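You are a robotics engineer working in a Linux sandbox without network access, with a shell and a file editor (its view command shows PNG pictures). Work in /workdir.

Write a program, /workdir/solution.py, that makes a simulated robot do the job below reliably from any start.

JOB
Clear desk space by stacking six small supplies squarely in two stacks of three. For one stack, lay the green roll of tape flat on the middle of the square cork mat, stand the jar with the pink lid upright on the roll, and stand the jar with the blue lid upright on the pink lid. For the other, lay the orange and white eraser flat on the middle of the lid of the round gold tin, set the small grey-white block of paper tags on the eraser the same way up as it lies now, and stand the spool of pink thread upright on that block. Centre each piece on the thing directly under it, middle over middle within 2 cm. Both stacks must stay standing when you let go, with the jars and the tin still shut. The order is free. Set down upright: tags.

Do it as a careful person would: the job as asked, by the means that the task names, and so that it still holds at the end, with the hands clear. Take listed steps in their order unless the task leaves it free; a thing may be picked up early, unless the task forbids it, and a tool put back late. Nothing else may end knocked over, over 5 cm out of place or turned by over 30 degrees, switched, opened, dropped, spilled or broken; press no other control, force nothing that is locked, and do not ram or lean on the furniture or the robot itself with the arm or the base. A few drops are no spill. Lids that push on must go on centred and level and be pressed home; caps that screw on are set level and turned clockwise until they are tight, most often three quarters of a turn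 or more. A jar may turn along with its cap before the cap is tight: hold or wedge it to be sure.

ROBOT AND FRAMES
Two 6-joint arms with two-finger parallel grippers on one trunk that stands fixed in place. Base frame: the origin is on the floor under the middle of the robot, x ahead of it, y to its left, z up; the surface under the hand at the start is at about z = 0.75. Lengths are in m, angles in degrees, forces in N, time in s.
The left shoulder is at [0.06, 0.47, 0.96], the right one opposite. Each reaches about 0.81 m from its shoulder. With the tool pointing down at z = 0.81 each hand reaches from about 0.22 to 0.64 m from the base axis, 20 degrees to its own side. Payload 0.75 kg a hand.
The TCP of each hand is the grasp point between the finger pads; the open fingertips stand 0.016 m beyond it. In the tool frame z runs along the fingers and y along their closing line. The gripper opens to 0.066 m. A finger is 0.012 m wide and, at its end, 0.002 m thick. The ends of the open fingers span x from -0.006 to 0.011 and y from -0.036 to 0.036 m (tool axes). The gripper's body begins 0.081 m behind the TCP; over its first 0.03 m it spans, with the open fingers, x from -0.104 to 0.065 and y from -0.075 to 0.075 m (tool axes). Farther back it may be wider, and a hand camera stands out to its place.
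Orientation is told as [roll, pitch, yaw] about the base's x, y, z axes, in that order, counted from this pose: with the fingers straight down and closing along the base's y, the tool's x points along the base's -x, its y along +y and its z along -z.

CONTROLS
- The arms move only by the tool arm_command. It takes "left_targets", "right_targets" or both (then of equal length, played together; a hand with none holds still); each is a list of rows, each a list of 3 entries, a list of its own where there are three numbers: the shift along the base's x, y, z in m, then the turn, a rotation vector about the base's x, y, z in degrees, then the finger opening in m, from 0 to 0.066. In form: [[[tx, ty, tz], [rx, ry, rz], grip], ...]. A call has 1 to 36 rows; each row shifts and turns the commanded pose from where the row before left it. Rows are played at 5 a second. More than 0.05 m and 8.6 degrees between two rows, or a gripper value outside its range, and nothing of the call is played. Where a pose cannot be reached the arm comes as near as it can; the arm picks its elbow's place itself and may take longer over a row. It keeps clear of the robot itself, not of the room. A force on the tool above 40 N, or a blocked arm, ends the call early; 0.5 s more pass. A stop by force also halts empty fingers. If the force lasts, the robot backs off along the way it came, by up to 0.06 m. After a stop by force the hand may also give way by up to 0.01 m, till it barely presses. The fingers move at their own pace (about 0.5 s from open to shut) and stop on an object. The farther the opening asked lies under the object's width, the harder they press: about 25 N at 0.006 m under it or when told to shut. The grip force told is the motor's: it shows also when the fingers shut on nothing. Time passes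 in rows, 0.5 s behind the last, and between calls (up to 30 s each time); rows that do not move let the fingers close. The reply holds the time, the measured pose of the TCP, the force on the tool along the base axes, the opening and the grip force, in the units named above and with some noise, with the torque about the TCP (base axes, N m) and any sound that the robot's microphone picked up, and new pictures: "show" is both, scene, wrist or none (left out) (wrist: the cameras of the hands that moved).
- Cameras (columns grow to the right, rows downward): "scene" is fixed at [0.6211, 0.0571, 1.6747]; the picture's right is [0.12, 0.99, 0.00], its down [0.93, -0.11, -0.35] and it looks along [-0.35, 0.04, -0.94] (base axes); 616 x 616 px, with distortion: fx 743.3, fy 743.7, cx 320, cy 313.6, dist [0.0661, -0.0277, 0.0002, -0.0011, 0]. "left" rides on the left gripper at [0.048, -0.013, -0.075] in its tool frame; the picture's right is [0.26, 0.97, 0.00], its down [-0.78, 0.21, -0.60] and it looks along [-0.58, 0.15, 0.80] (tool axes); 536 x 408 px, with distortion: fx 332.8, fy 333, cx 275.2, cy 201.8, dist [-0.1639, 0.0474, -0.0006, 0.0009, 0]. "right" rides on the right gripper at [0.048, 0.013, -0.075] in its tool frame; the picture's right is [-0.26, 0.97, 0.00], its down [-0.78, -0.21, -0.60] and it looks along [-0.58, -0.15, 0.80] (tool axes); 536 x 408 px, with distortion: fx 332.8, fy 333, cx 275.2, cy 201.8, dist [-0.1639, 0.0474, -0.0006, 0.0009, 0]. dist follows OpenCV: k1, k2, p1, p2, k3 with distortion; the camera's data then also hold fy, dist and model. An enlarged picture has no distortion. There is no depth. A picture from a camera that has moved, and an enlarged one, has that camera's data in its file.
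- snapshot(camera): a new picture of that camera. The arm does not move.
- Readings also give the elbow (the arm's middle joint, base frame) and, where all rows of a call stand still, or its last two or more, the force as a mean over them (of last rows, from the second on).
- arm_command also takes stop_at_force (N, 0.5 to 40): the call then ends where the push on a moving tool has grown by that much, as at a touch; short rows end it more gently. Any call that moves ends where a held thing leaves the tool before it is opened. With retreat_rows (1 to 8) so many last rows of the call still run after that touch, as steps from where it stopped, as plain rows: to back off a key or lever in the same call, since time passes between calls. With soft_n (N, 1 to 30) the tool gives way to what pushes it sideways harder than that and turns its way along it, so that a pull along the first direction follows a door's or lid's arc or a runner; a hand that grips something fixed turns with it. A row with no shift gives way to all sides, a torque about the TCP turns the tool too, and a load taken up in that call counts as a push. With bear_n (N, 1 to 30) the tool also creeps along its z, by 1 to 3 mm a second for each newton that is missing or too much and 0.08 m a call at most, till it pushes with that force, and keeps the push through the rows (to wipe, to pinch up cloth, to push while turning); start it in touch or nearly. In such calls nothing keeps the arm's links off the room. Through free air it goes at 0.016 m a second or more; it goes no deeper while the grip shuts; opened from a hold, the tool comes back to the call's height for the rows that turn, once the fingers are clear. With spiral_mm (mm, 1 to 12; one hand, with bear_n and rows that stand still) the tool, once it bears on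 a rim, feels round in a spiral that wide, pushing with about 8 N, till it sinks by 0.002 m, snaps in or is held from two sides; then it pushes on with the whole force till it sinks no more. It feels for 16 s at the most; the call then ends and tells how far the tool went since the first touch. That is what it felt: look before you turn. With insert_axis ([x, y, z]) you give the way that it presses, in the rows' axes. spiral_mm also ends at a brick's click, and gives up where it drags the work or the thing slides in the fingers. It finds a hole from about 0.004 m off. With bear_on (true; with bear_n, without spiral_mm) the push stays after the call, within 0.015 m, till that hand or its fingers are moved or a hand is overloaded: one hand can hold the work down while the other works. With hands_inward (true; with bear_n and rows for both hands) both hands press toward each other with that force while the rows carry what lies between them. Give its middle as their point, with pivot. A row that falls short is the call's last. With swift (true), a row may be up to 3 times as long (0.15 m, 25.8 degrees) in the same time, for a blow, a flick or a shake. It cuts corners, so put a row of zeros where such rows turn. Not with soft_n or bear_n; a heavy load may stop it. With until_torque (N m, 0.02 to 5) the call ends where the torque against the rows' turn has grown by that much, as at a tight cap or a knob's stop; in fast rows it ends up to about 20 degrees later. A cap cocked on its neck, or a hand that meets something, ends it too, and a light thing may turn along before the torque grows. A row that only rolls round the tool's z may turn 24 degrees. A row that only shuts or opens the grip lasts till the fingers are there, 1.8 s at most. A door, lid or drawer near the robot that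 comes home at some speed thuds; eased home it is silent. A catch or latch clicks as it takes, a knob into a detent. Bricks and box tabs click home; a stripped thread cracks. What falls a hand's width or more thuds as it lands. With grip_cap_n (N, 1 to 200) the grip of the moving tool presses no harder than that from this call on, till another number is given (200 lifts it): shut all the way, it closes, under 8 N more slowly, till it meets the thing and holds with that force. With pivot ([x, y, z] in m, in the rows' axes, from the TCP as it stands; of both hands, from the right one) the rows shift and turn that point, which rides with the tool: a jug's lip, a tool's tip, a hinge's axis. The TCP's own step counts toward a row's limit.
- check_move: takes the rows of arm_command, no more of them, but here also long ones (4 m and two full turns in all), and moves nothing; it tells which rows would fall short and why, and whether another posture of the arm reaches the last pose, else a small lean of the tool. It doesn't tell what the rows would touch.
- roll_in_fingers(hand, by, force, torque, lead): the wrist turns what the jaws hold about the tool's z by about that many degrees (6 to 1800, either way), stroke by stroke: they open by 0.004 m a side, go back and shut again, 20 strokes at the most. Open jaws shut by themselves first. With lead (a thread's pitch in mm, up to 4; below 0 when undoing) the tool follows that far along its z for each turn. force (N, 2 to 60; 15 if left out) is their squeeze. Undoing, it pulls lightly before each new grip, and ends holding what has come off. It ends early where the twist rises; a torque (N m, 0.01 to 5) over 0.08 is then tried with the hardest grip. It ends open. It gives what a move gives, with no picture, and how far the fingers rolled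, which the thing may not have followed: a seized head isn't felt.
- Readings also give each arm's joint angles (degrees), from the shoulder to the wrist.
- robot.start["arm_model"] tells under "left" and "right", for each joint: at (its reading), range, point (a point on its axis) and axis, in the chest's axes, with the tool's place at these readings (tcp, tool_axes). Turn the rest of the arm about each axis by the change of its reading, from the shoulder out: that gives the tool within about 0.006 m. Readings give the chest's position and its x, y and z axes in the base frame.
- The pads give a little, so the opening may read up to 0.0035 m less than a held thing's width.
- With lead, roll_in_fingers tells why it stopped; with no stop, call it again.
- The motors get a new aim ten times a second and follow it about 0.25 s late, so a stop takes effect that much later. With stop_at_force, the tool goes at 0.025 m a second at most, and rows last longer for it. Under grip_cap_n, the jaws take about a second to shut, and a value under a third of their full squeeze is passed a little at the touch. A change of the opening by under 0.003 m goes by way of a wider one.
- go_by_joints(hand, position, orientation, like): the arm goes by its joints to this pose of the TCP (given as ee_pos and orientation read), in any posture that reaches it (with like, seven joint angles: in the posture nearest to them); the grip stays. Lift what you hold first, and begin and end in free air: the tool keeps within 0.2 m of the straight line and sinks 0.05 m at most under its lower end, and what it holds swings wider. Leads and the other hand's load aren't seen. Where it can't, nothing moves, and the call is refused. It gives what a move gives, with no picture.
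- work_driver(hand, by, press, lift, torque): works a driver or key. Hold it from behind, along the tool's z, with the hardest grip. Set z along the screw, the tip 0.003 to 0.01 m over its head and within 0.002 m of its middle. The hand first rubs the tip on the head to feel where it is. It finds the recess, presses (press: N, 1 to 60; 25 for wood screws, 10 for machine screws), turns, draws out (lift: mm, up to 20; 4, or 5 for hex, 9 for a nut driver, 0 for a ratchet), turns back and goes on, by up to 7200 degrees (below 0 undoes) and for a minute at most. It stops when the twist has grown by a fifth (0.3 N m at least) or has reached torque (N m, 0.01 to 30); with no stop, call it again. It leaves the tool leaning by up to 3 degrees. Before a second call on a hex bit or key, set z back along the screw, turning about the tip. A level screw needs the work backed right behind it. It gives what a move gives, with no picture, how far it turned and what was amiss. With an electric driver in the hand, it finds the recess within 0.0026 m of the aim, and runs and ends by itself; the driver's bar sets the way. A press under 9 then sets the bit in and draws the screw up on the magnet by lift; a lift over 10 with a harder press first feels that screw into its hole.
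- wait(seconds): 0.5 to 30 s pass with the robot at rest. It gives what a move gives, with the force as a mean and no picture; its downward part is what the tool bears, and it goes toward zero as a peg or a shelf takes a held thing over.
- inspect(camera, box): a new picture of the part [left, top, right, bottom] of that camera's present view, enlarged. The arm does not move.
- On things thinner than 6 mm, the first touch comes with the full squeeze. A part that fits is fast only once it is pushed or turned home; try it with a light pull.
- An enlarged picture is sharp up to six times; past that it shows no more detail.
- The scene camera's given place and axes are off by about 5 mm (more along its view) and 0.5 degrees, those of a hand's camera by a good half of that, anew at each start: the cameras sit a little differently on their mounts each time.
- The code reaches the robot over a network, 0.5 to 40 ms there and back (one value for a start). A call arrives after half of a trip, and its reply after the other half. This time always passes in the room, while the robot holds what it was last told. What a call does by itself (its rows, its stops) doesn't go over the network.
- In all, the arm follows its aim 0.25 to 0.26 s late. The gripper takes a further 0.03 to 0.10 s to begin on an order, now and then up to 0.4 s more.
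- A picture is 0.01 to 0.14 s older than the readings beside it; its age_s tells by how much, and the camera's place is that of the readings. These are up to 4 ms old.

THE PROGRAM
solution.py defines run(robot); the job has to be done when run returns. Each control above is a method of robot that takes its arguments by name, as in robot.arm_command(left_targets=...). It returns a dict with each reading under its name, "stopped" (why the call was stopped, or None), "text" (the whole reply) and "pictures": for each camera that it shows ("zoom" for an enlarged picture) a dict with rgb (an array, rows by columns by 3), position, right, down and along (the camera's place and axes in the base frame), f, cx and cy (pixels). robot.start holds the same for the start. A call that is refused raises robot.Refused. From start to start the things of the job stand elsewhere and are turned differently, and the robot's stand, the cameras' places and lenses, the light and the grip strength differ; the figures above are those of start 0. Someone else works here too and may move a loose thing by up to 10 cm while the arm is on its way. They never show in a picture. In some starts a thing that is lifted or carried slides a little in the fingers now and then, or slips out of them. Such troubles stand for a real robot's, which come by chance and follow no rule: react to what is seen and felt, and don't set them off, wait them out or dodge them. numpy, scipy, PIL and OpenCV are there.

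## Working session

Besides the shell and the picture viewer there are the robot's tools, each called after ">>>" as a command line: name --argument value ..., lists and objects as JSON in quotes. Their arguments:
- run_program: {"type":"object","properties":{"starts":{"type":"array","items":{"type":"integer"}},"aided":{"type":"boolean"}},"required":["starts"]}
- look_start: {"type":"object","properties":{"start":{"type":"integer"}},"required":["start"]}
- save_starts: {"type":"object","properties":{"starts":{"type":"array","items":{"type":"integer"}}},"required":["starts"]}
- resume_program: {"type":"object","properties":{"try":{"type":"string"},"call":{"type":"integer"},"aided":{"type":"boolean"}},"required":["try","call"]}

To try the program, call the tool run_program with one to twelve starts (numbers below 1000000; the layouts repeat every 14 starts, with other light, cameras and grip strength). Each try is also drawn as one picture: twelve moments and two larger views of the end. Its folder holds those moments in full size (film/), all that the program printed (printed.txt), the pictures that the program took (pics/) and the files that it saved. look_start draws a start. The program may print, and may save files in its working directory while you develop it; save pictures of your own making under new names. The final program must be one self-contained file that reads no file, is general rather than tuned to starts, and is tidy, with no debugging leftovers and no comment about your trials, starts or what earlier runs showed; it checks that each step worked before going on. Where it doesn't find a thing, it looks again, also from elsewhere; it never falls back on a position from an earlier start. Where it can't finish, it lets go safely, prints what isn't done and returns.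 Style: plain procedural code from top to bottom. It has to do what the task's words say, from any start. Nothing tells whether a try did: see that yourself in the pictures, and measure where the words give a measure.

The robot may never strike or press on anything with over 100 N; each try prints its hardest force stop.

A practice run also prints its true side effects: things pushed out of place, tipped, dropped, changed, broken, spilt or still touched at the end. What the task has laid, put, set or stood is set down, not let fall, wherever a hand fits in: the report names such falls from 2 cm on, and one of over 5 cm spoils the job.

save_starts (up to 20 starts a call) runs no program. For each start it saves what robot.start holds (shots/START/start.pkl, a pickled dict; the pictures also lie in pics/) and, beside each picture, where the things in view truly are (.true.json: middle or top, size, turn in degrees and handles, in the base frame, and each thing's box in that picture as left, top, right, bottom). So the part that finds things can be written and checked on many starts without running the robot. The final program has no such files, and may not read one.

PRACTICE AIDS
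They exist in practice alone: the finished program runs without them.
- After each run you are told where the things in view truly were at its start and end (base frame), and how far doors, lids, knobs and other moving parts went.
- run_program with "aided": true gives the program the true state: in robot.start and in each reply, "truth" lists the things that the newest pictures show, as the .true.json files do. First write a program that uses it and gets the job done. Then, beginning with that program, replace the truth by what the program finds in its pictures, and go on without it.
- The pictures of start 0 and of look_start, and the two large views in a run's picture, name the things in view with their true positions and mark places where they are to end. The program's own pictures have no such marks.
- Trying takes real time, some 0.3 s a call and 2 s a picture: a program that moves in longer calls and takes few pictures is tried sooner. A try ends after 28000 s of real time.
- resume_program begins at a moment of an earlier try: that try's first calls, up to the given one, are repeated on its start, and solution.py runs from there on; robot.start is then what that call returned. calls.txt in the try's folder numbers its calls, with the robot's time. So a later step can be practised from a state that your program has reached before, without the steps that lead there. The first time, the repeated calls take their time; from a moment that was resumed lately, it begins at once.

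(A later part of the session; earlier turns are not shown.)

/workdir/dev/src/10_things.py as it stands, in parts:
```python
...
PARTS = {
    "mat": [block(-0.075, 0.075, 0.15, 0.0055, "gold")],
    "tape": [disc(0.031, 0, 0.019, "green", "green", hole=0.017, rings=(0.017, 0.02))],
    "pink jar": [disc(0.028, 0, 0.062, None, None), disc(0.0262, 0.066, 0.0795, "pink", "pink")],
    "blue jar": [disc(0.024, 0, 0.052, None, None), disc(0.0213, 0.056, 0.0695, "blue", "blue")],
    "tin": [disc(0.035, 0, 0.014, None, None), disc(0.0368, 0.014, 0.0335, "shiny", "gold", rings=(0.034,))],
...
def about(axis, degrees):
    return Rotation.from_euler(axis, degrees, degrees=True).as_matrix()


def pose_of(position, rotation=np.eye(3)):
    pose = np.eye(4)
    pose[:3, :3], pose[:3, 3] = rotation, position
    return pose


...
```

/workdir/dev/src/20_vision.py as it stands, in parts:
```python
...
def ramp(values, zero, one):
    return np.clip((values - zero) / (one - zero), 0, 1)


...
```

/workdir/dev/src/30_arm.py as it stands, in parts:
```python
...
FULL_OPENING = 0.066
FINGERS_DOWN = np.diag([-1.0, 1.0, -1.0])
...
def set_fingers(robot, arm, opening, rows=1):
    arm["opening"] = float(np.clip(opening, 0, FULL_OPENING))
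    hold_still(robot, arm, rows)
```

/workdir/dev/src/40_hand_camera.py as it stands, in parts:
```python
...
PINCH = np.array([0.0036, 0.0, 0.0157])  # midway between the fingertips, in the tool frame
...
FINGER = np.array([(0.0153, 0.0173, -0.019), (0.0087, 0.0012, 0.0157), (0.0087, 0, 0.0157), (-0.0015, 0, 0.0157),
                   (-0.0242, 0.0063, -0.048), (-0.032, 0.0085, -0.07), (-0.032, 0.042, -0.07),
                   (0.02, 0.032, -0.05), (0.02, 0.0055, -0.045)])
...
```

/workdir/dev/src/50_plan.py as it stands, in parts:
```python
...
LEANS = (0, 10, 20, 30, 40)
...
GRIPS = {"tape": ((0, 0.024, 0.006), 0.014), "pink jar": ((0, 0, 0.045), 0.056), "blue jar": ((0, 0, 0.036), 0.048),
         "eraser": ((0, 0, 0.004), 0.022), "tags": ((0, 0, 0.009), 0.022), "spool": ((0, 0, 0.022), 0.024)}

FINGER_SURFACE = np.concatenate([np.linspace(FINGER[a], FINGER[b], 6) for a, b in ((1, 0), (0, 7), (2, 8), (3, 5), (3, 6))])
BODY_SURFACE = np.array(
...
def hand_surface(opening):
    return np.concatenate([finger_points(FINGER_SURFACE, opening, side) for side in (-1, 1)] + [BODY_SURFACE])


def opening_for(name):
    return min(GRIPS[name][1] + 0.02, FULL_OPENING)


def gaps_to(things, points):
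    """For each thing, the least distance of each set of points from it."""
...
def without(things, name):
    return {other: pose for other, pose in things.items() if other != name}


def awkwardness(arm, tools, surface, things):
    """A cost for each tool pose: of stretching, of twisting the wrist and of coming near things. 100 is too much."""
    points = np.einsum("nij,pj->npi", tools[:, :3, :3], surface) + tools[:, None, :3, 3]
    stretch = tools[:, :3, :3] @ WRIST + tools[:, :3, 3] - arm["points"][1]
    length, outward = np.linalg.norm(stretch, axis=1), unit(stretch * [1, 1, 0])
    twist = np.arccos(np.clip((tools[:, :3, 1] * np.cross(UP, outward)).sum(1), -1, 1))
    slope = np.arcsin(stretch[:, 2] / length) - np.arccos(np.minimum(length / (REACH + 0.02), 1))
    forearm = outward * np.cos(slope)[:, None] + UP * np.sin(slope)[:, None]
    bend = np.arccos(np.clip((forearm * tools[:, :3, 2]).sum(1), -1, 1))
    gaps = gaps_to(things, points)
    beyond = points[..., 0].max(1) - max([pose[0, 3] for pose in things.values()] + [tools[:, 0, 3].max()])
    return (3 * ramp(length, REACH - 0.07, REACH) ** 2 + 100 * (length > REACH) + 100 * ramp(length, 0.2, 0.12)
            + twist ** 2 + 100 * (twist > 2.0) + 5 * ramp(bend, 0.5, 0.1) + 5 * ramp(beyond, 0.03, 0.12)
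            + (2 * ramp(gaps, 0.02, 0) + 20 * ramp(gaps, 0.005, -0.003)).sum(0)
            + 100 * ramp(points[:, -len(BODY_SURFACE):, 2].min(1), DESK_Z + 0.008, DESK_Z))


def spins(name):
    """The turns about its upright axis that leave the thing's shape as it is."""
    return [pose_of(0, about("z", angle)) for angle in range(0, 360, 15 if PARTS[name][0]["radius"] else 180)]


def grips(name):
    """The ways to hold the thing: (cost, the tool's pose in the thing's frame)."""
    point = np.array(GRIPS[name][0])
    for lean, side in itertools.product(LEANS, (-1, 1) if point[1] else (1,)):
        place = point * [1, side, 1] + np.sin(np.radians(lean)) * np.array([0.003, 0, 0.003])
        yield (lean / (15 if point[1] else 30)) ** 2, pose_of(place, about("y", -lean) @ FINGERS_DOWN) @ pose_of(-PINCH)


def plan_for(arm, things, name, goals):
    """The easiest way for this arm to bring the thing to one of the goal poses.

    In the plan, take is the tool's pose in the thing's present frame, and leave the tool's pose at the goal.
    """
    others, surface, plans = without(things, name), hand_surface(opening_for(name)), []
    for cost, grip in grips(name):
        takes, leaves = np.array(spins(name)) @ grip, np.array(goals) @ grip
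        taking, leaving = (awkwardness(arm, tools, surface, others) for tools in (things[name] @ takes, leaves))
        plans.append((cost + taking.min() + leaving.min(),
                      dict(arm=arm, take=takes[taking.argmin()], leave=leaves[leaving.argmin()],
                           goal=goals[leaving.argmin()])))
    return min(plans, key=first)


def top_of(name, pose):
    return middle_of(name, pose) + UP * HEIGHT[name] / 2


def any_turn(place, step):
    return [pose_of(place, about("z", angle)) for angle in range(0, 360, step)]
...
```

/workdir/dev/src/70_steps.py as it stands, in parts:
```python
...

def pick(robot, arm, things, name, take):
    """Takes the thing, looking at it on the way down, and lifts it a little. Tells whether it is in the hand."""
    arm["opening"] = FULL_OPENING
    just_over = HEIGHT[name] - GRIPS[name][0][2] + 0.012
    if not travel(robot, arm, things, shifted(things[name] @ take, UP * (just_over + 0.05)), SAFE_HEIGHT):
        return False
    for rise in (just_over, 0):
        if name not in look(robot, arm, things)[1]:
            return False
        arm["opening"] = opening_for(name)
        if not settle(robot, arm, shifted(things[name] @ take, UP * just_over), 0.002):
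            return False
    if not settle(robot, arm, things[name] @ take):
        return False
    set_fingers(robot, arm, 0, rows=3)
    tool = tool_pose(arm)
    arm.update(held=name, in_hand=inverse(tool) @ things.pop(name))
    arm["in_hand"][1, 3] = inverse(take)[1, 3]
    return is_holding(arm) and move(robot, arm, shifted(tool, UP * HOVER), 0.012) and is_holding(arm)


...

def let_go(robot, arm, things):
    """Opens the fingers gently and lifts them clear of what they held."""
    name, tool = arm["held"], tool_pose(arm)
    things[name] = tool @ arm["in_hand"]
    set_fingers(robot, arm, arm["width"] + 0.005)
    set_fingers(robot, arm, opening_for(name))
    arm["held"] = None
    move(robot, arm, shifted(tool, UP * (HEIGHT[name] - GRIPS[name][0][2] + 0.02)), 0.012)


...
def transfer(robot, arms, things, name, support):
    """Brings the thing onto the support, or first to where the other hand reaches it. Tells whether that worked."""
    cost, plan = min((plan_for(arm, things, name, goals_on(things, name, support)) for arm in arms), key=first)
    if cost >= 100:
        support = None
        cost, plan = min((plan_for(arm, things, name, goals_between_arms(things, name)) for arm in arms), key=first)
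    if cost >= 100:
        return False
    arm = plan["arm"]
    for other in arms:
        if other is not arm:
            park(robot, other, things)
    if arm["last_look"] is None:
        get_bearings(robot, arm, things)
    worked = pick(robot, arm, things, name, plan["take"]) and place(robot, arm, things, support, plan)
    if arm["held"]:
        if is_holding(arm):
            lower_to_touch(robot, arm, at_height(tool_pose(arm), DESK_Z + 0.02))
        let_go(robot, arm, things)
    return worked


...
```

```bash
python3 - <<'E'
p='src/10_things.py'; s=open(p).read()
s=s.replace('''    edges, faces = [], []
    for part in PARTS[name]:
        more_edges, more_faces = disc_samples(part) if part["radius"] else block_samples(part)
        edges += more_edges
        faces += [face for face in more_faces if face[2]]
    return dict(edges=np.array(edges), faces=np.array([face[:2] for face in faces]),
                colours=np.array([face[2] for face in faces]))''','''    edges, faces, hull = [], [], []
    for part in PARTS[name]:
        more_edges, more_faces = disc_samples(part) if part["radius"] else block_samples(part)
        hull += [edge[0] for edge in more_edges]
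        edges += more_edges if part["top"] else []
        faces += [face for face in more_faces if face[2]]
    return dict(edges=np.array(edges), faces=np.array([face[:2] for face in faces]),
                colours=np.array([face[2] for face in faces]), hull=np.array(hull))''')
s=s.replace('''            if part["top"]:
                edges.append((out * radius + UP * z, np.cross(UP, out), normal, out))
''','''            edges.append((out * radius + UP * z, np.cross(UP, out), normal, out))
''')
open(p,'w').write(s)
E
cat > trace.py <<'E'


# ======== dev tracing ========
import pickle as _pk, copy as _cp, time as _tm, traceback as _tb, os as _os
np.set_printoptions(suppress=True, precision=1, linewidth=200)
_F = open('trace.txt', 'w'); _REC = []; _N = [0]; _T = [0.0]; _LAST = {}
def _log(*a):
    print('%3d %5.1f' % (_N[0], _T[0]), *a, file=_F); _F.flush()
def _ps(p):
    return '%s%s' % (p[:3, 3] * 1000, Rotation.from_matrix(p[:3, :3]).as_euler('xyz', degrees=True))
def _pt(p):
    return _ps(p @ pose_of(0, FINGERS_DOWN))
def _st(s):
    return '%s%s' % (s[:3] * 1000, np.degrees(s[3:]))
class _Robot:
    def __init__(s, r): s._r = r; s.start = r.start; s.Refused = r.Refused
    def __getattr__(s, k):
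        f = getattr(s._r, k)
        def g(**kw):
            _N[0] += 1
            r = f(**kw); _T[0] = r.get('time_s', _T[0]); _LAST['r'] = r
            _REC.append(('call', _N[0], k, kw, {a: b for a, b in r.items() if a != 'pictures'}))
            if r.get('stopped') or 'short' in r['text'] or 'sound' in r['text'] or 'hear' in r['text']:
                _log('!! REPLY', r.get('stopped'), '|', ' / '.join(l for l in r['text'].split('\n') if not l.startswith(('left_', 'right_', 'chest', 'time_s')))[:400])
            return r
        return g
def _wrap(name):
    def deco(h):
        f = globals()[name]
        globals()[name] = lambda *a, **k: h(f, *a, **k)
    return deco
@_wrap('move')
def _(f, robot, arm, goal, *a, **k):
    before = {x: _cp.deepcopy(arm[x]) for x in ('angles', 'lag', 'lag_bias', 'errors', 'held')}
    ok = f(robot, arm, goal, *a, **k)
    _REC.append(('move', _N[0], arm['hand'], before, goal, a, {x: _cp.deepcopy(arm[x]) for x in ('angles', 'lag', 'lag_bias')}, ok))
    _log('    mv', arm['hand'][0], _pt(goal), 'miss', _st(step_between(goal, tool_pose(arm))), 'F', _LAST['r'][arm['hand'] + '_contact_force'], '' if ok else 'STOPPED')
    return ok
@_wrap('set_fingers')
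def _(f, robot, arm, *a, **k):
    f(robot, arm, *a, **k); _log('   fingers %.1f -> %.1f' % (arm['opening'] * 1000, arm['width'] * 1000), _LAST['r'][arm['hand'] + '_grip_force'], _pt(tool_pose(arm)))
@_wrap('look')
def _(f, robot, arm, things, *a, **k):
    a0, t0 = _cp.deepcopy(arm), dict(things); c = _tm.process_time()
    view, seen = f(robot, arm, things, *a, **k)
    a0.update(angles=arm['angles'], width=arm['width'])
    _REC.append(('look', _N[0], a0, t0, _cp.deepcopy(arm), dict(things), seen))
    _log('  LOOK', arm['hand'][0], 'corr', _st(step_between(tool_pose(a0), tool_pose(arm))),
         ' '.join('%s%s:%.2f%s' % ('' if n in seen else '~', n[:4], likeness(view, n, things[n], things)[0], (things[n] - t0[n])[:2, 3] * 1000) for n in in_sight(view, things) if n in t0),
         ('HELD%s %s' % ('' if arm['held'] in seen else '~', _st(step_between(a0['in_hand'], arm['in_hand'])))) if arm['held'] else '', '%.1fs' % (_tm.process_time() - c))
    return view, seen
@_wrap('close_up')
def _(f, robot, scene, name, pose, things):
    r = f(robot, scene, name, pose, things); _REC.append(('close', _N[0], name, pose, dict(things), r))
    _log('  close_up', name, '%.2f' % r[0], _ps(r[1])); return r
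@_wrap('survey')
def _(f, *a):
    _log('SURVEY'); r = f(*a); _REC.append(('survey', _N[0], dict(r))); _log('SURVEY missing', [n for n in PARTS if n not in r]); return r
@_wrap('plan_for')
def _(f, arm, things, name, goals):
    r = f(arm, things, name, goals); _log(' plan', arm['hand'], name, '%.1f' % r[0], _pt(things[name] @ r[1]['take']), _pt(r[1]['leave'])); return r
for _n in ('pick', 'place', 'lower_to_touch'):
    def _h(f, *a, _n=_n, **k):
        r = f(*a, **k); _log(' ' + _n, 'ok' if r else 'FAILED'); return r
    _wrap(_n)(_h)
@_wrap('transfer')
def _(f, robot, arms, things, name, support):
    _log('TRANSFER', name); r = f(robot, arms, things, name, support)
    _log('TRANSFER', name, 'ok' if r else 'FAILED', (things[name] - things[support])[:3, 3] * 1000 if name in things and support in things else '')
    if not r: print('failed', name, 'at call', _N[0])
    return r
@_wrap('run')
def _(f, robot):
    try: f(_Robot(robot))
    except Exception: _log(_tb.format_exc()); print(_tb.format_exc()[-900:])
    _pk.dump(_REC, open('rec.pkl', 'wb')); print('calls', _N[0], 'cpu %.0f' % _tm.process_time())
E
cat > build.sh <<'E'
#!/bin/bash
cd /workdir/dev
if [ "$1" = final ]; then cat src/*.py > ../solution.py; else cat src/*.py trace.py > ../solution.py; fi
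wc -l ../solution.py
E
chmod +x build.sh; ./build.sh
cat > t_plan.py <<'E'
from lib import *
def e(p): return Rotation.from_matrix(p[:3,:3]@FINGERS_DOWN).as_euler('xyz',degrees=True)[1:].round().astype(int)
for s in map(int,sys.argv[1:]):
    st=pickle.load(open(f'/workdir/shots/{s}/start.pkl','rb')); T=truth_start(s); arms=[arm_of(st,h) for h in ('left','right')]; t0=time.time(); out=[]
    for stack in STACKS:
        for sup,n in zip(stack,stack[1:]):
            for k in range(2):
                c,p=min((plan_for(a,T,n,goals_on(T,n,sup)) for a in arms),key=first); relay=c>=100
                if relay: c,p=min((plan_for(a,T,n,goals_between_arms(T,n)) for a in arms),key=first)
                out.append('%s %s %.1f %s>%d%s'%(n[:4],p['arm']['hand'][0],c,e(T[n]@p['take']),e(p['leave'])[1],' RELAY%s'%p['goal'][:2,3] if relay else '')); T[n]=p['goal']
                if not relay: break
    print(s,' | '.join(out),'%.1fs'%(time.time()-t0))
E
python3 t_plan.py 0 1 2 3 4 5 6 7 8 9 10 11 12 13
```

```text
1169 ../solution.py
0 tape l 1.6 [  0 -36]>-60 | pink l 4.3 [-30 -45]>0 | blue l 2.5 [-20 -45]>-60 | eras r 8.0 [ 0 90]>60 | tags r 4.2 [-10  90]>60 | spoo r 4.8 [-40  58]>0 0.7s
1 tape l 2.7 [ 0 -5]>-60 | pink l 4.7 [-40 -15]>0 | blue l 3.0 [-20 -60]>-60 | eras r 7.5 [ 0 90]>90 | tags r 4.0 [-10  90]>90 | spoo l 2.7 [-40 -71]>-45 0.8s
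2 tape l 2.2 [  0 -47]>-90 | pink l 4.7 [-30 -45]>0 | blue l 3.1 [-20 -30]>-60 | eras r 7.5 [ 0 90]>60 | tags r 3.8 [-10  90]>60 | spoo r 2.2 [-20  70]>60 0.7s
3 tape l 2.2 [  0 -20]>-60 | pink l 4.7 [-40 -15]>0 | blue l 3.0 [-20 -60]>-60 | eras r 27.5 [-30  90]>15 | tags r 4.2 [-20  90]>15 | spoo r 2.2 [-20  66]>60 0.7s
4 tape l 2.3 [-10 -31]>-60 | pink l 4.7 [-40 -30]>0 | blue l 2.6 [-30 -45]>-45 | eras r 8.2 [ 0 90]>60 | tags r 4.3 [-10  90]>60 | spoo r 2.5 [-10  65]>60 0.7s
5 tape l 2.4 [  0 -43]>-90 | pink l 4.7 [-40 -30]>0 | blue l 2.6 [-30 -45]>-45 | eras r 7.4 [ 0 90]>60 | tags r 4.4 [-10  90]>60 | spoo r 2.4 [-20  63]>60 0.7s
6 tape l 2.2 [  0 -51]>-60 | pink l 4.5 [-40 -15]>0 | blue l 2.8 [-30 -30]>-45 | eras r 7.7 [ 0 90]>60 | tags r 18.0 [ 0 90]>60 | spoo r 2.4 [-30  64]>60 0.7s
7 tape l 1.6 [  0 -41]>-60 | pink l 4.2 [-20 -60]>-60 | blue l 1.9 [-20 -60]>-60 | eras r 8.9 [-20  90]>60 | tags r 4.4 [-10  90]>60 | spoo l 3.1 [-40 -79]>-45 0.9s
8 tape l 1.5 [  0 -31]>-60 | pink l 4.3 [-30 -45]>0 | blue l 2.5 [-20 -45]>-60 | eras r 8.5 [ 0 90]>60 | tags r 4.5 [-10  90]>60 | spoo r 2.9 [-30  69]>60 0.9s
9 tape l 2.0 [  0 -58]>-90 | pink l 4.7 [-30 -45]>-15 | blue l 2.8 [-20 -60]>-60 | eras r 7.1 [ 0 90]>60 | tags r 4.1 [-10  90]>60 | spoo r 2.3 [-20  64]>60 0.9s
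10 tape l 1.5 [  0 -55]>-60 | pink l 4.0 [-30 -45]>0 | blue l 2.1 [-20 -45]>-60 | eras r 8.0 [ 0 90]>60 | tags r 4.2 [-10  90]>60 | spoo r 2.9 [-20  73]>60 1.3s
11 tape l 1.5 [  0 -32]>-60 | pink l 3.8 [-30 -45]>0 | blue l 2.0 [-20 -45]>-60 | eras r 9.7 [ 0 90]>60 | tags r 4.2 [-10  90]>60 | spoo r 3.0 [-30  44]>60 0.9s
12 tape l 2.0 [  0 -59]>-90 | pink l 4.7 [-30 -45]>-15 | blue l 2.8 [-20 -60]>-60 | eras r 7.3 [ 0 90]>60 | tags r 3.8 [-10  90]>60 | spoo r 2.3 [-20  63]>60 0.8s
13 tape l 2.7 [-10   7]>-60 | pink l 4.8 [-40 -60]>0 | blue l 2.7 [-30 -60]>-45 | eras r 8.8 [-10  90]>60 | tags r 3.8 [-20  90]>60 | spoo l 1.0 [-20 -63]>-60 RELAY[0.43 0.  ] | spoo r 2.4 [-30  30]>45 1.4s
```

```bash
cd /workdir/dev; python3 - <<'E'
p='src/50_plan.py'; s=open(p).read()
s=s.replace('5 * ramp(bend, 0.5, 0.1)','4 * ramp(bend, 0.3, 0.05)')
s=s.replace('''FINGER_SURFACE = np.concatenate([np.linspace(FINGER[a], FINGER[b], 6) for a, b in ((1, 0), (0, 7), (2, 8), (3, 5), (3, 6))])''',
'''FINGER_SURFACE = np.concatenate([np.linspace(FINGER[a], FINGER[b], count)
                                 for a, b, count in ((1, 0, 8), (0, 7, 6), (2, 8, 8), (3, 5, 10), (3, 6, 16))])''')
s=s.replace('''def opening_for(name):
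    return min(GRIPS[name][1] + 0.02, FULL_OPENING)


''','')
a=s.index('def grips'); b=s.index('def top_of')
s=s[:a]+'''def grips(name):
    """The ways to hold the thing: (cost, the tool's pose in the thing's frame, the opening to come and go with)."""
    point, width = GRIPS[name]
    sides = (-1, 1) if point[1] else (1,)
    slides = (0,) if PARTS[name][0]["radius"] else (0, -0.01, 0.01)
    for lean, side, slide, spare in itertools.product(LEANS, sides, slides, (0.02, 0.01)):
        place = np.multiply(point, [1, side, 1]) + [slide, 0, 0] + np.sin(np.radians(lean)) * np.array([0.003, 0, 0.003])
        cost = (lean / (15 if point[1] else 30)) ** 2 + 150 * abs(slide) + 3 * (spare < 0.02)
        yield cost, pose_of(place, about("y", -lean) @ FINGERS_DOWN) @ pose_of(-PINCH), min(width + spare, FULL_OPENING)


def plan_for(arm, things, name, goals):
    """The easiest way for this arm to bring the thing to one of the goal poses: (cost, plan).

    In the plan, take is the tool's pose in the thing's present frame, and leave the tool's pose at the goal.
    """
    others, plans = without(things, name), []
    for cost, grip, opening in grips(name):
        takes, leaves = np.array(spins(name)) @ grip, np.array(goals) @ grip
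        taking, leaving = (awkwardness(arm, tools, hand_surface(opening), others)
                           for tools in (things[name] @ takes, leaves))
        plans.append((cost + taking.min() + leaving.min(),
                      dict(arm=arm, opening=opening, take=takes[taking.argmin()], leave=leaves[leaving.argmin()],
                           goal=goals[leaving.argmin()])))
    return min(plans, key=first)


'''+s[b:]
open(p,'w').write(s)
p='src/70_steps.py'; s=open(p).read()
s=s.replace('def pick(robot, arm, things, name, take):','def pick(robot, arm, things, name, plan):').replace('''    arm["opening"] = FULL_OPENING
    just''','''    take, arm["opening"] = plan["take"], FULL_OPENING
    just''').replace('arm["opening"] = opening_for(name)','arm["opening"] = plan["opening"]').replace('pick(robot, arm, things, name, plan["take"])','pick(robot, arm, things, name, plan)')
s=s.replace('def let_go(robot, arm, things):','def let_go(robot, arm, things, opening):').replace('set_fingers(robot, arm, opening_for(name))','set_fingers(robot, arm, opening)').replace('let_go(robot, arm, things)\n','let_go(robot, arm, things, plan["opening"])\n')
open(p,'w').write(s)
E
python3 t_plan.py 0 1 3 6 13; ./build.sh; wc -l src/*
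```

```text
0 tape l 1.7 [  0 -51]>-60 | pink l 3.7 [-40 -45]>-15 | blue l 2.3 [-40 -30]>-15 | eras r 8.0 [ 0 90]>60 | tags r 4.2 [-10  90]>60 | spoo r 4.5 [-40  58]>15 2.2s
1 tape l 2.2 [  0 -20]>-60 | pink l 4.3 [-30 -45]>-15 | blue l 2.4 [-40 -75]>-15 | eras r 7.5 [ 0 90]>90 | tags r 4.0 [-10  90]>90 | spoo l 2.2 [-40 -41]>-45 2.4s
3 tape l 2.2 [  0 -20]>-60 | pink l 4.3 [-30 -45]>-15 | blue l 2.4 [-40 -75]>-15 | eras l 19.2 [-40 -90]>-45 | tags l 5.1 [-30 -90]>-45 | spoo r 2.1 [-30  66]>45 2.4s
6 tape l 2.2 [  0 -51]>-60 | pink l 3.8 [-40 -45]>-15 | blue l 2.4 [-40 -30]>-15 | eras r 7.7 [ 0 90]>60 | tags r 11.2 [-30  90]>60 | spoo r 2.2 [-30  64]>45 2.3s
13 tape l 2.4 [-10 -23]>-60 | pink l 3.6 [-40 -45]>-15 | blue l 2.3 [-40 -30]>-15 | eras r 8.8 [-10  90]>60 | tags r 3.8 [-20  90]>60 | spoo l 0.6 [-20 -48]>-60 RELAY[0.43 0.  ] | spoo r 2.2 [-30  45]>45 3.0s
1170 ../solution.py
  163 src/10_things.py
  269 src/20_vision.py
  140 src/30_arm.py
  141 src/40_hand_camera.py
  146 src/50_plan.py
   87 src/60_survey.py
  148 src/70_steps.py
 1094 total
```

>>> run_program --starts '[9]' --aided true

```text
start 9: the program ran to its end; ended at 273 s after 216 calls; force stops 0; side effects: none; picture: runs/005_start9/film.png
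truly, at the start (base frame, m): insulating tape middle [0.306, 0.189, 0.759], turned 17.0 degrees; cork drying mat top [0.438, 0.125, 0.755], turned -90.0 degrees; pearl bead jar middle [0.457, -0.025, 0.788], turned -90.0 degrees; bugle bead jar middle [0.357, -0.025, 0.783], turned -90.0 degrees; pearl bead jar lid middle [0.457, -0.025, 0.823], turned -90.0 degrees; eraser middle [0.282, -0.149, 0.756], turned -90.0 degrees; candle tin lid middle [0.427, -0.175, 0.774], turned -90.0 degrees; price tag pad middle [0.348, -0.263, 0.762], turned -90.0 degrees; thread spool middle [0.26, 0.053, 0.771], turned 19.0 degrees; gold candle tin middle [0.427, -0.175, 0.765], turned -90.0 degrees; bugle bead jar lid middle [0.357, -0.025, 0.813], turned -90.0 degrees; ring light middle [0.591, 0.114, 0.955], turned -90.0 degrees; cork drying mat middle [0.438, 0.125, 0.753], turned -90.0 degrees; wide glue brush middle [0.565, -0.068, 0.756], turned -86.0 degrees; ring light key middle [0.567, 0.12, 0.772], slid to -0.0 (shut 0.0, open 0.002); long dinner candle middle [0.576, -0.445, 0.761], turned 180.0 degrees
truly, at the end (base frame, m): insulating tape middle [0.439, 0.123, 0.765], turned -28.0 degrees; pearl bead jar middle [0.443, 0.12, 0.813], turned -59.0 degrees; bugle bead jar middle [0.448, 0.112, 0.888], turned -76.0 degrees; pearl bead jar lid middle [0.443, 0.12, 0.848], turned -59.0 degrees; eraser middle [0.429, -0.175, 0.79], turned -118.0 degrees; candle tin lid middle [0.428, -0.175, 0.774], turned -92.0 degrees; price tag pad middle [0.429, -0.175, 0.808], turned -119.0 degrees; thread spool middle [0.431, -0.173, 0.841], turned -10.0 degrees; long dinner candle middle [0.576, -0.445, 0.761], turned 180.0 degrees
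truly, parts that move: ring light key slides from 0 (shut) to 2 (open) mm: -0 at the start, -0 to -0 on the way, -0 at the end
failed blue jar at call 100
failed spool at call 211
The stack on the mat stands.
The stack on the tin stands.
calls 216 cpu 45
```

View /workdir/runs/005_start9/film.png

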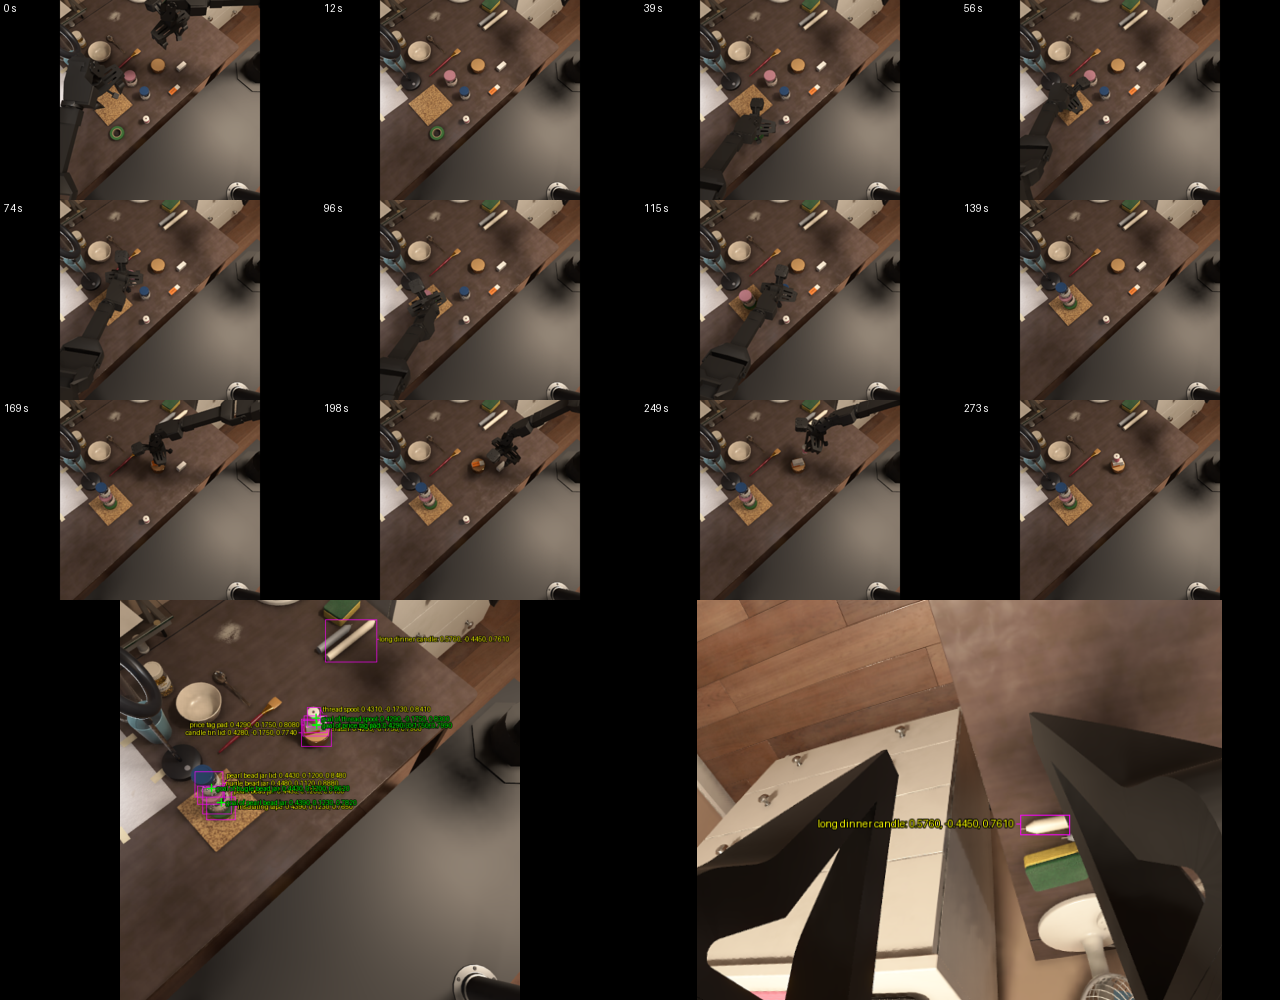

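```bash
cd /workdir; sed -n 1,135p runs/005_start9/trace.txt | tr -s ' ' | sed 's/\[ /[/g; s/ \]/]/g' | cut -c1-210
```

```text
 1 5.2 mv l [280. 530. 1050.][0. 0. 0.] miss [0.6 0.3 4.9][-1.4 0.3 -0.1] F [-7.2, -3.3, -7.2] 
 3 10.8 mv r [280. -530. 1050.][0. 0. 0.] miss [0.1 0.7 5.8][0.7 -0.4 -0.1] F [2.0, 2.2, -7.3] 
 4 11.5 SURVEY
 6 11.5 close_up blue jar 0.87 [355.9 -20.2 750.][0. 0. 0.]
 7 11.5 close_up pink jar 0.93 [456.1 -20.3 750.][0. 0. -0.]
 8 11.5 close_up tape 0.99 [303.8 195.6 750.][0. 0. 0.]
 9 11.5 close_up mat 0.89 [436.2 131.5 750.][0. 0. -0.]
 10 11.5 close_up spool 0.97 [257.6 58.4 750.][0. 0. 0.]
 11 11.5 close_up tags 0.96 [345.9 -258.6 750.][0. 0. 90.1]
 12 11.5 close_up eraser 0.84 [279.5 -144. 750.][0. 0. -89.9]
 13 11.5 close_up tin 0.90 [426.3 -170.5 750.][0. 0. -2.]
 13 11.5 SURVEY missing []
 13 11.5 TRANSFER tape
 13 11.5 plan left tape 2.1 [289.4 176.1 771.7][0. 0. -45.] [412.2 127.9 777.2][0. 0. -90.]
 13 11.5 plan right tape 14.0 [279.2 196.6 772.3][0. -40. 75.] [412.7 138.8 777.8][-0. -40. 60.]
 14 26.9 mv l [300. 240. 980.][0. 0. -35.] miss [-3.9 3.1 1.9][0.3 0.2 -0.1] F [-7.1, 8.7, -2.8] 
 15 27.6 LOOK l corr [-6.8 7.3 3.6][-1.6 3. 0.6] pink:0.88[0.1 0.5] tape:0.96[-0.4 -0.3] mat:0.96[-0. -0.6] spoo:0.78[0.1 0.2] 0.6s
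 16 31.2 mv l [380. 170. 980.][0. 0. -85.] miss [-3.2 -0. -3.2][1. 1.6 -0.] F [-11.1, 12.5, -3.7] 
 17 31.9 LOOK l corr [2.7 0.6 -0.6][-0.2 0.2 -0.1] blue:0.95[-0.2 -0.3] pink:0.91[-0.3 -0.2] tape:0.95[0.2 -1.] mat:0.99[-0.5 -0.2] tags:0.79[0.4 0.8] eras:0.40[0.3 1.3] tin:0.70[-0.2 -0.1] 0.7s
 18 35.1 mv l [289.1 174.8 880.][0. 0. -45.] miss [-3.5 1.5 1.3][-0.8 -0.5 -0.6] F [9.5, -11.9, -2.2] 
 19 36.1 mv l [289.1 174.8 846.7][0. 0. -45.] miss [-0.6 0.6 4.7][-0.7 -0.6 -0.1] F [0.5, -2.2, 6.0] 
 20 36.8 LOOK l corr [-0.8 -1.5 -2.3][0.1 0. 0.1] blue:1.00[0.1 0.6] pink:0.69[-0.6 0.1] tape:0.98[0.7 -0.4] mat:0.78[-0.4 0.1] tin:0.56[0.2 -0.2] 0.6s
 21 39.4 mv l [289.8 174.4 796.7][0. 0. -45.] miss [-1.7 1.7 1.3][-0.2 -0.1 -0.3] F [2.0, -1.9, 6.1] 
 22 40.1 mv l [289.8 174.4 796.7][0. 0. -45.] miss [-0.5 0.3 -0.4][-0. -0. 0.] F [-7.7, 9.0, 3.1] 
 23 40.9 LOOK l corr [0. -0.2 -0.][-0. 0.1 -0.] tape:0.94[0.2 0.1] mat:0.96[0. 0.3] 0.5s
 24 42.1 mv l [290. 174.5 796.7][0. 0. -45.] miss [0.9 -1.2 1.3][-0.1 0.3 0.4] F [-5.2, 4.1, 1.6] 
 25 43.4 mv l [290. 174.5 771.7][0. 0. -45.] miss [-1.6 0.3 -0.6][0. 0.1 -0.1] F [1.5, -1.3, 5.4] 
 26 44.1 mv l [290. 174.5 771.7][0. 0. -45.] miss [-0.9 0.1 -0.4][0. -0. -0.2] F [-7.7, 8.5, 4.0] 
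 27 45.5 fingers 0.0 -> 13.7 32.7 [290.3 174.5 771.1][0.1 -0.1 -45.4]
 28 46.6 mv l [290.3 174.5 791.1][0.1 -0.1 -45.4] miss [0.6 -0.8 -0.8][0. 0.1 -0.2] F [-1.9, 1.3, -10.2] 
 28 46.6 pick ok
 29 47.4 LOOK l corr [0. 0. 0.][0. 0. 0.] HELD [-1. -0.5 0.3][-0.1 -1. -0.] 0.4s
 30 50.7 mv l [412.6 178.1 796.8][0.1 0.9 -90.] miss [-0.8 0.3 -2.4][0.4 1.2 0.1] F [-12.8, 10.1, 2.3] 
 31 51.4 LOOK l corr [-0.6 1.4 0.4][-0. 0. -0.] mat:0.73[0.2 -0.2] HELD [-0. -0. 0.][0.2 -0. 0.] 0.6s
 32 53.1 mv l [412.8 127.9 796.8][0.2 0.9 -90.] miss [-2.5 0.3 -2.7][0.2 0.2 0.3] F [-11.4, 13.5, 2.6] 
 33 53.9 LOOK l corr [0. 0. 0.][0. 0. 0.] HELD [-0.1 0. 0.1][0. -0.1 0.] 0.5s
 34 55.2 mv l [412.8 128. 783.9][0.2 1. -90.] miss [-0.8 0.8 -1.7][0.3 0.3 -0.1] F [-3.7, 2.5, 4.8] 
 35 56.0 LOOK l corr [0. 0. 0.][0. 0. 0.] HELD [0.1 -0. -0.1][-0. 0.2 0.] 0.4s
 36 57.2 mv l [412.8 128. 783.8][0.2 0.8 -90.] miss [-0.8 0.6 -2.][-0.1 0.7 0.1] F [2.1, -4.1, -8.2] 
 37 58.0 mv l [412.8 128. 779.8][0.2 0.8 -90.] miss [-0.8 -0.3 -0.8][-0.3 -0.2 0.3] F [5.2, -5.5, 1.2] 
 38 58.7 mv l [412.8 128. 777.][0.2 0.8 -90.] miss [0.5 -1.5 2.][-0. 0. -0.4] F [-12.3, 12.0, 2.0] 
 39 59.4 mv l [412.8 128. 777.1][0.2 0.8 -90.] miss [1. -1.5 1.7][-0.1 -0.1 -0.2] F [9.5, -11.8, 4.3] 
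 39 59.4 lower_to_touch ok
 40 60.4 fingers 18.5 -> 18.5 0.1 [412.9 128.3 776.8][0.2 0.8 -89.9]
 41 61.3 fingers 34.0 -> 33.5 0.0 [413.3 128.8 776.7][0.2 0.8 -89.7]
 42 62.8 mv l [413.8 126.4 811.7][0.3 0.7 -90.2] miss [1.3 -2.4 2.1][-0.1 -0.1 0.2] F [-0.4, 1.4, -8.2] 
 43 63.5 LOOK l corr [-0.3 -0.3 -0.8][0. -0. 0.] mat:0.92[0.5 0.5] tape:0.97[-0.5 -0.3] 0.4s
 43 63.5 place ok
 43 63.5 TRANSFER tape ok [0.9 -2.1 5.5]
 43 63.5 TRANSFER pink jar
 43 63.5 plan left pink jar 3.8 [451.5 -16.1 811.3][-0. -40. -45.] [431.6 130.8 835.8][0. -40. -15.]
 43 63.5 plan right pink jar 6.6 [450.6 -22.7 811.3][0. -40. 30.] [433. 125.5 835.8][0. -40. 45.]
 44 65.5 mv l [415. 123.6 880.][0.5 0.6 -90.] miss [0.4 -1.9 -0.7][-0.3 -0.1 -0.1] F [0.0, -0.3, -7.2] 
 45 68.9 mv l [451.5 -16.1 907.8][-0. -40. -45.] miss [-3.5 -2.7 0.8][-1.3 -0.1 -1.] F [-8.3, 13.7, 2.7] 
 46 69.6 LOOK l corr [-0.3 -0. -0.3][-0.1 0.1 0.2] pink:1.00[0. 0.1] tin:0.81[0. -0.1] 0.4s
 47 72.0 mv l [451.5 -16. 857.8][-0. -40. -45.] miss [-4.2 3. -7.][0. 0.5 -0.2] F [1.3, -3.3, 5.8] 
 48 72.9 mv l [451.5 -16. 857.8][-0. -40. -45.] miss [-0.5 2.1 -2.9][0.7 0.2 0.1] F [-9.8, 16.5, 2.4] 
 49 73.6 mv l [451.5 -16. 857.8][-0. -40. -45.] miss [-0.6 -0.7 -1.2][-0. -0.1 -0.5] F [2.0, -3.6, -6.3] 
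 50 74.3 LOOK l corr [0.3 -0.3 -0.1][0.1 0.2 0.1] pink:0.82[0.1 -0.1] tin:0.83[0.2 0.3] 0.4s
 51 75.6 mv l [451.6 -16.1 857.8][-0. -40. -45.] miss [-0. -0. 3.5][-0.4 -0.2 0.] F [9.0, -10.5, -7.8] 
 52 77.5 mv l [451.6 -16.1 811.3][-0. -40. -45.] miss [-0.9 1.6 -2.7][0.1 0.2 -0.1] F [1.6, -2.8, 6.4] 
 53 78.2 mv l [451.6 -16.1 811.3][-0. -40. -45.] miss [-1.2 1.7 -2.2][0.6 0.4 -0.1] F [-8.1, 11.7, 2.6] 
 54 79.0 mv l [451.6 -16.1 811.3][-0. -40. -45.] miss [-0.6 -1.8 0.5][-0.4 -0.1 -0.1] F [-1.5, 1.6, -1.5] 
 55 79.7 mv l [451.6 -16.1 811.3][-0. -40. -45.] miss [-0.6 -0.6 -0.1][0.4 -0.5 -0.8] F [7.8, -13.2, -7.9] 
 56 81.0 fingers 0.0 -> 54.4 32.7 [451.4 -15.4 811.][0.7 -39.8 -45.8]
 57 82.1 mv l [451.4 -15.4 831.][0.7 -39.8 -45.8] miss [-0.5 0.7 1.3][-0.2 0.4 0.2] F [0.1, -1.4, -10.6] 
 57 82.1 pick ok
 58 82.9 LOOK l corr [-0.1 -0.2 -0.3][0.1 -0.1 -0.] tin:0.85[0. 0.3] HELD [1.3 -0.6 -1.3][-0. 0.2 0.] 0.4s
 59 85.5 mv l [382.5 55.6 855.3][0.6 -40.1 -15.4] miss [4.9 -2.5 7.3][-1. -2.1 0.1] F [7.1, -14.4, -8.1] 
 60 86.3 LOOK l corr [1. 2.8 -1.3][0.1 0. 0.] tape:0.96[-0.4 -0.4] HELD [5.1 -0.2 -3.8][0.1 3. -0.2] 0.5s
 61 88.3 mv l [435.1 129.3 855.7][1. -43.1 -15.7] miss [1.8 -1.8 2.9][-0.9 -0.9 0.2] F [8.1, -13.6, -7.8] 
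 62 89.0 LOOK l corr [0. 0. 0.][0. 0. 0.] HELD [0.4 -0.3 -0.4][0.2 0.1 -0.3] 0.3s
 63 90.5 mv l [435.6 129.2 842.7][1.4 -43.2 -15.9] miss [1. -0.2 -1.5][-0. -0.3 -0.2] F [-4.1, 7.7, 4.7] 
 64 91.2 LOOK l corr [0. 0. 0.][0. 0. 0.] HELD [-3.2 0.6 0.9][-0.3 -3.1 0.4] 0.3s
 65 92.2 mv l [435.8 129. 841.3][0.7 -40.1 -15.5] miss [-0.2 -0.7 1.][-0.3 -0.2 -0.4] F [-1.0, -0.4, -8.3] 
 66 92.9 mv l [435.8 129. 840.3][0.7 -40.1 -15.5] miss [0.1 -0.2 -0.2][-0.1 0.2 0.1] F [-7.4, 9.5, 4.8] 
 67 93.7 mv l [435.8 129. 838.1][0.7 -40.1 -15.5] miss [-0.5 0.9 -2.3][0.3 0.1 0.3] F [-0.6, 2.6, 2.9] 
 68 94.6 mv l [435.8 129. 833.7][0.7 -40.1 -15.5] miss [-0.1 1. 1.5][0.1 -0.3 -0.1] F [-1.5, -0.2, 8.8] 
 69 95.3 mv l [435.8 129. 833.3][0.7 -40.1 -15.5] miss [1.1 -0.8 2.1][-0. -0. -0.2] F [-8.1, 10.3, 6.3] 
 69 95.3 lower_to_touch ok
 70 96.2 fingers 59.4 -> 59.4 0.0 [435.7 128.4 832.3][0.6 -39.6 -15.3]
 71 97.0 fingers 66.0 -> 66.1 0.1 [435.9 128.2 832.1][0.5 -39.7 -15.1]
 72 99.1 mv l [436.8 128.2 889.9][0.7 -40.1 -15.6] miss [-0.1 -1.3 2.9][-0.3 0.7 0.2] F [0.0, 0.5, -9.0] 
 73 99.8 LOOK l corr [-2.4 1.5 -0.7][0.1 -0. -0.2] pink:0.66[0.5 -0.1] 0.3s
 73 99.8 place ok
 73 99.8 TRANSFER pink jar ok [1.5 -1. 19.]
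 73 99.8 TRANSFER blue jar
 73 99.8 plan left blue jar 2.5 [354.2 -17. 802.9][-0. -30. -60.] [435.7 130.3 906.9][0. -30. -45.]
 73 99.8 plan right blue jar 6.0 [351.1 -22.5 802.3][0. -40. 30.] [435.3 123.3 906.3][-0. -40. 60.]
 74 103.2 mv l [354.2 -17. 898.4][-0. -30. -60.] miss [-4.4 1.4 -6.7][0.7 1.6 -0.1] F [-7.9, 14.7, 0.2] 
 75 104.0 LOOK l corr [0.7 -3.6 2.8][-0.3 -0.3 -0.] blue:1.00[-0.5 -0.] eras:0.74[0.8 0.7] tin:0.70[-0.2 -0.4] 0.6s
 76 106.5 mv l [353.7 -17. 848.4][0. -30. -60.] miss [-1.9 1.2 -2.8][0.3 0.8 -0.4] F [0.9, -4.0, 5.3] 
 77 107.2 mv l [353.7 -17. 848.4][0. -30. -60.] miss [-0.9 -0. -1.][-0.1 0.1 -0.2] F [4.6, -5.6, -6.6] 
 78 107.9 LOOK l corr [-0.2 -0.1 -0.][0. -0. 0.] blue:0.90[0. -0.1] eras:0.54[0.1 0.4] tin:0.78[0.1 -0.2] 0.5s
 79 109.1 mv l [353.7 -17.2 848.4][-0. -30. -60.] miss [-1.1 -0.9 2.][-0.1 0.2 -0.4] F [-6.8, 9.7, -1.9] 
 80 111.0 mv l [353.7 -17.2 802.9][-0. -30. -60.] miss [-0.6 1.9 -1.4][-0. 0.2 0.2] F [1.4, -2.8, 4.4] 
 81 111.8 mv l [353.7 -17.2 802.9][-0. -30. -60.] miss [0.1 0.2 -0.6][0.1 0. 0.] F [-7.3, 14.4, 3.1] 
 82 113.1 fingers 0.0 -> 46.1 32.9 [353.3 -17.7 802.4][-0.1 -29.8 -60.1]
 83 114.2 mv l [353.3 -17.7 822.4][-0.1 -29.8 -60.1] miss [0.7 -1.9 3.5][-0.1 -0.2 -0.1] F [0.0, 0.3, -10.1] 
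 83 114.2 pick ok
 84 115.0 LOOK l corr [-0.1 -0.1 0.1][-0. 0. 0.] eras:0.49[0.2 0.2] HELD [-0.6 -0.6 0.][0. -0.5 -0.] 0.4s
 85 118.1 mv l [386.2 80.6 926.2][-0. -29.3 -45.] miss [0.5 -1.2 4.5][0. -0.1 -0.2] F [11.1, -13.8, -3.1] 
 86 118.8 LOOK l corr [-0.5 1.8 -1.][-0.2 0.1 0.3] tags:0.75[0.3 0.5] tin:0.68[-0.5 0.9] pink:0.80[0.1 -1.6] HELD [2.2 0.3 -1.8][-0.3 1.7 0.3] 0.7s
 87 120.8 mv l [437.3 128.2 925.6][-0.5 -31.1 -44.7] miss [-1.7 1.5 -1.5][-0.3 0. -0.] F [0.9, -2.4, 6.7] 
 88 121.7 LOOK l corr [0.3 -0.1 -0.1][0. -0. 0.1] tin:0.70[-0.1 0.1] HELD [3.6 0.5 -3.3][-0.1 1.6 0.1] 0.4s
 89 123.1 mv l [439.4 125.5 911.7][-0.7 -32.7 -44.7] miss [-1.4 -0.9 -0.5][0. 0.6 -0.2] F [1.8, -1.1, 5.9] 
 90 123.8 mv l [439.4 125.5 911.7][-0.7 -32.7 -44.7] miss [-0.4 -0.6 -0.6][-0. 0. 0.] F [6.5, -6.3, -4.1] 
 91 124.5 LOOK l corr [0. -0.2 -0.1][-0. 0. 0.] tin:0.72[-0. 0.3] HELD [0.6 1.6 -1.2][-1. -0.2 1.1] 0.4s
 92 125.7 mv l [440. 124.3 911.1][-2.3 -32.5 -43.8] miss [0.6 -0.4 1.6][0.3 -0.1 -0.2] F [-11.3, 9.5, -1.2] 
 93 126.5 mv l [440. 124.3 910.7][-2.3 -32.5 -43.8] miss [0.2 0.7 -1.4][-0.3 -0.1 -0.] F [-0.1, -0.1, 5.7] 
 94 127.2 mv l [440. 124.3 907.3][-2.3 -32.5 -43.8] miss [0. -0.2 -0.3][0.2 0.1 0.1] F [-10.5, 10.2, 0.5] 
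 95 127.9 mv l [440. 124.3 905.][-2.3 -32.5 -43.8] miss [0.7 -1.5 2.][-0.3 -0.5 -0.2] F [2.1, -1.8, 7.1] 
 96 128.7 mv l [440. 124.3 905.][-2.3 -32.5 -43.8] miss [0.6 -1. 1.8][-0.1 -0.2 -0.1] F [-1.9, -0.1, 4.2] 
 96 128.7 lower_to_touch ok
 97 129.6 fingers 51.1 -> 51.1 0.1 [439.3 126.3 903.2][-2.3 -32. -43.6]
 98 130.5 fingers 66.0 -> 66.1 0.1 [437.4 125.7 902.4][-2.8 -31.7 -43.4]
 99 132.6 mv l [440.7 123.4 960.3][-2.3 -32.7 -43.9] miss [1.6 -0.5 2.9][-0.1 0. 0.5] F [0.8, 0.2, -8.9] 
100 133.4 LOOK l corr [-0.6 1.3 -0.2][-0.1 0. 0.2] tin:0.70[-0.3 0.2] ~blue:0.29[0. 0.] 0.4s
100 133.4 place FAILED
100 133.4 TRANSFER blue jar FAILED [0.8 -1.1 79.5]
100 133.4 SURVEY
101 139.1 mv l [280. 530. 1050.][0. 0. 0.] miss [0.6 6.7 6.][1.5 0. 1.7] F [-8.0, -2.7, -8.5] 
103 139.1 close_up blue jar 0.88 [447.9 117.4 854.][-0. -0. 14.6]
104 139.1 close_up pink jar 0.74 [442.3 125.6 774.5][0. 0. 30.3]
105 139.1 close_up spool 0.97 [257.6 58.4 750.][0. 0. -0.]
106 139.1 close_up tags 0.96 [345.8 -258.6 750.][0. 0. 90.1]
107 139.1 close_up eraser 0.82 [279.5 -144. 750.][0. 0. -89.9]
108 139.1 close_up tin 0.92 [426.3 -170.6 750.][0. 0. -2.4]
108 139.1 SURVEY missing []
108 139.1 TRANSFER eraser
108 139.1 plan left eraser 112.6 [279.5 -140.8 770.9][0. -30. -89.9] [424.7 -167.8 804.4][0. -30. -60.]
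108 139.1 plan right eraser 6.5 [279.5 -140.4 769.7][0. 0. 90.1] [428.1 -167.5 803.2][0. 0. 60.]
109 145.4 mv r [300. -240. 980.][0. 0. 35.] miss [0. -0.4 -3.2][0.1 0.1 0.1] F [-7.7, -7.9, -1.5] 
110 146.1 LOOK r corr [1.6 2.2 -0.][-0.4 -0.2 -0.2] tags:1.00[0.3 -0.4] eras:0.81[0.1 0.2] tin:0.77[-0.3 0.1] 0.6s
111 149.6 mv r [380. -170. 980.][0. 0. 85.] miss [-1.6 0.2 -2.4][-0.3 1.4 -0.2] F [-11.7, -9.9, -5.7] 
```

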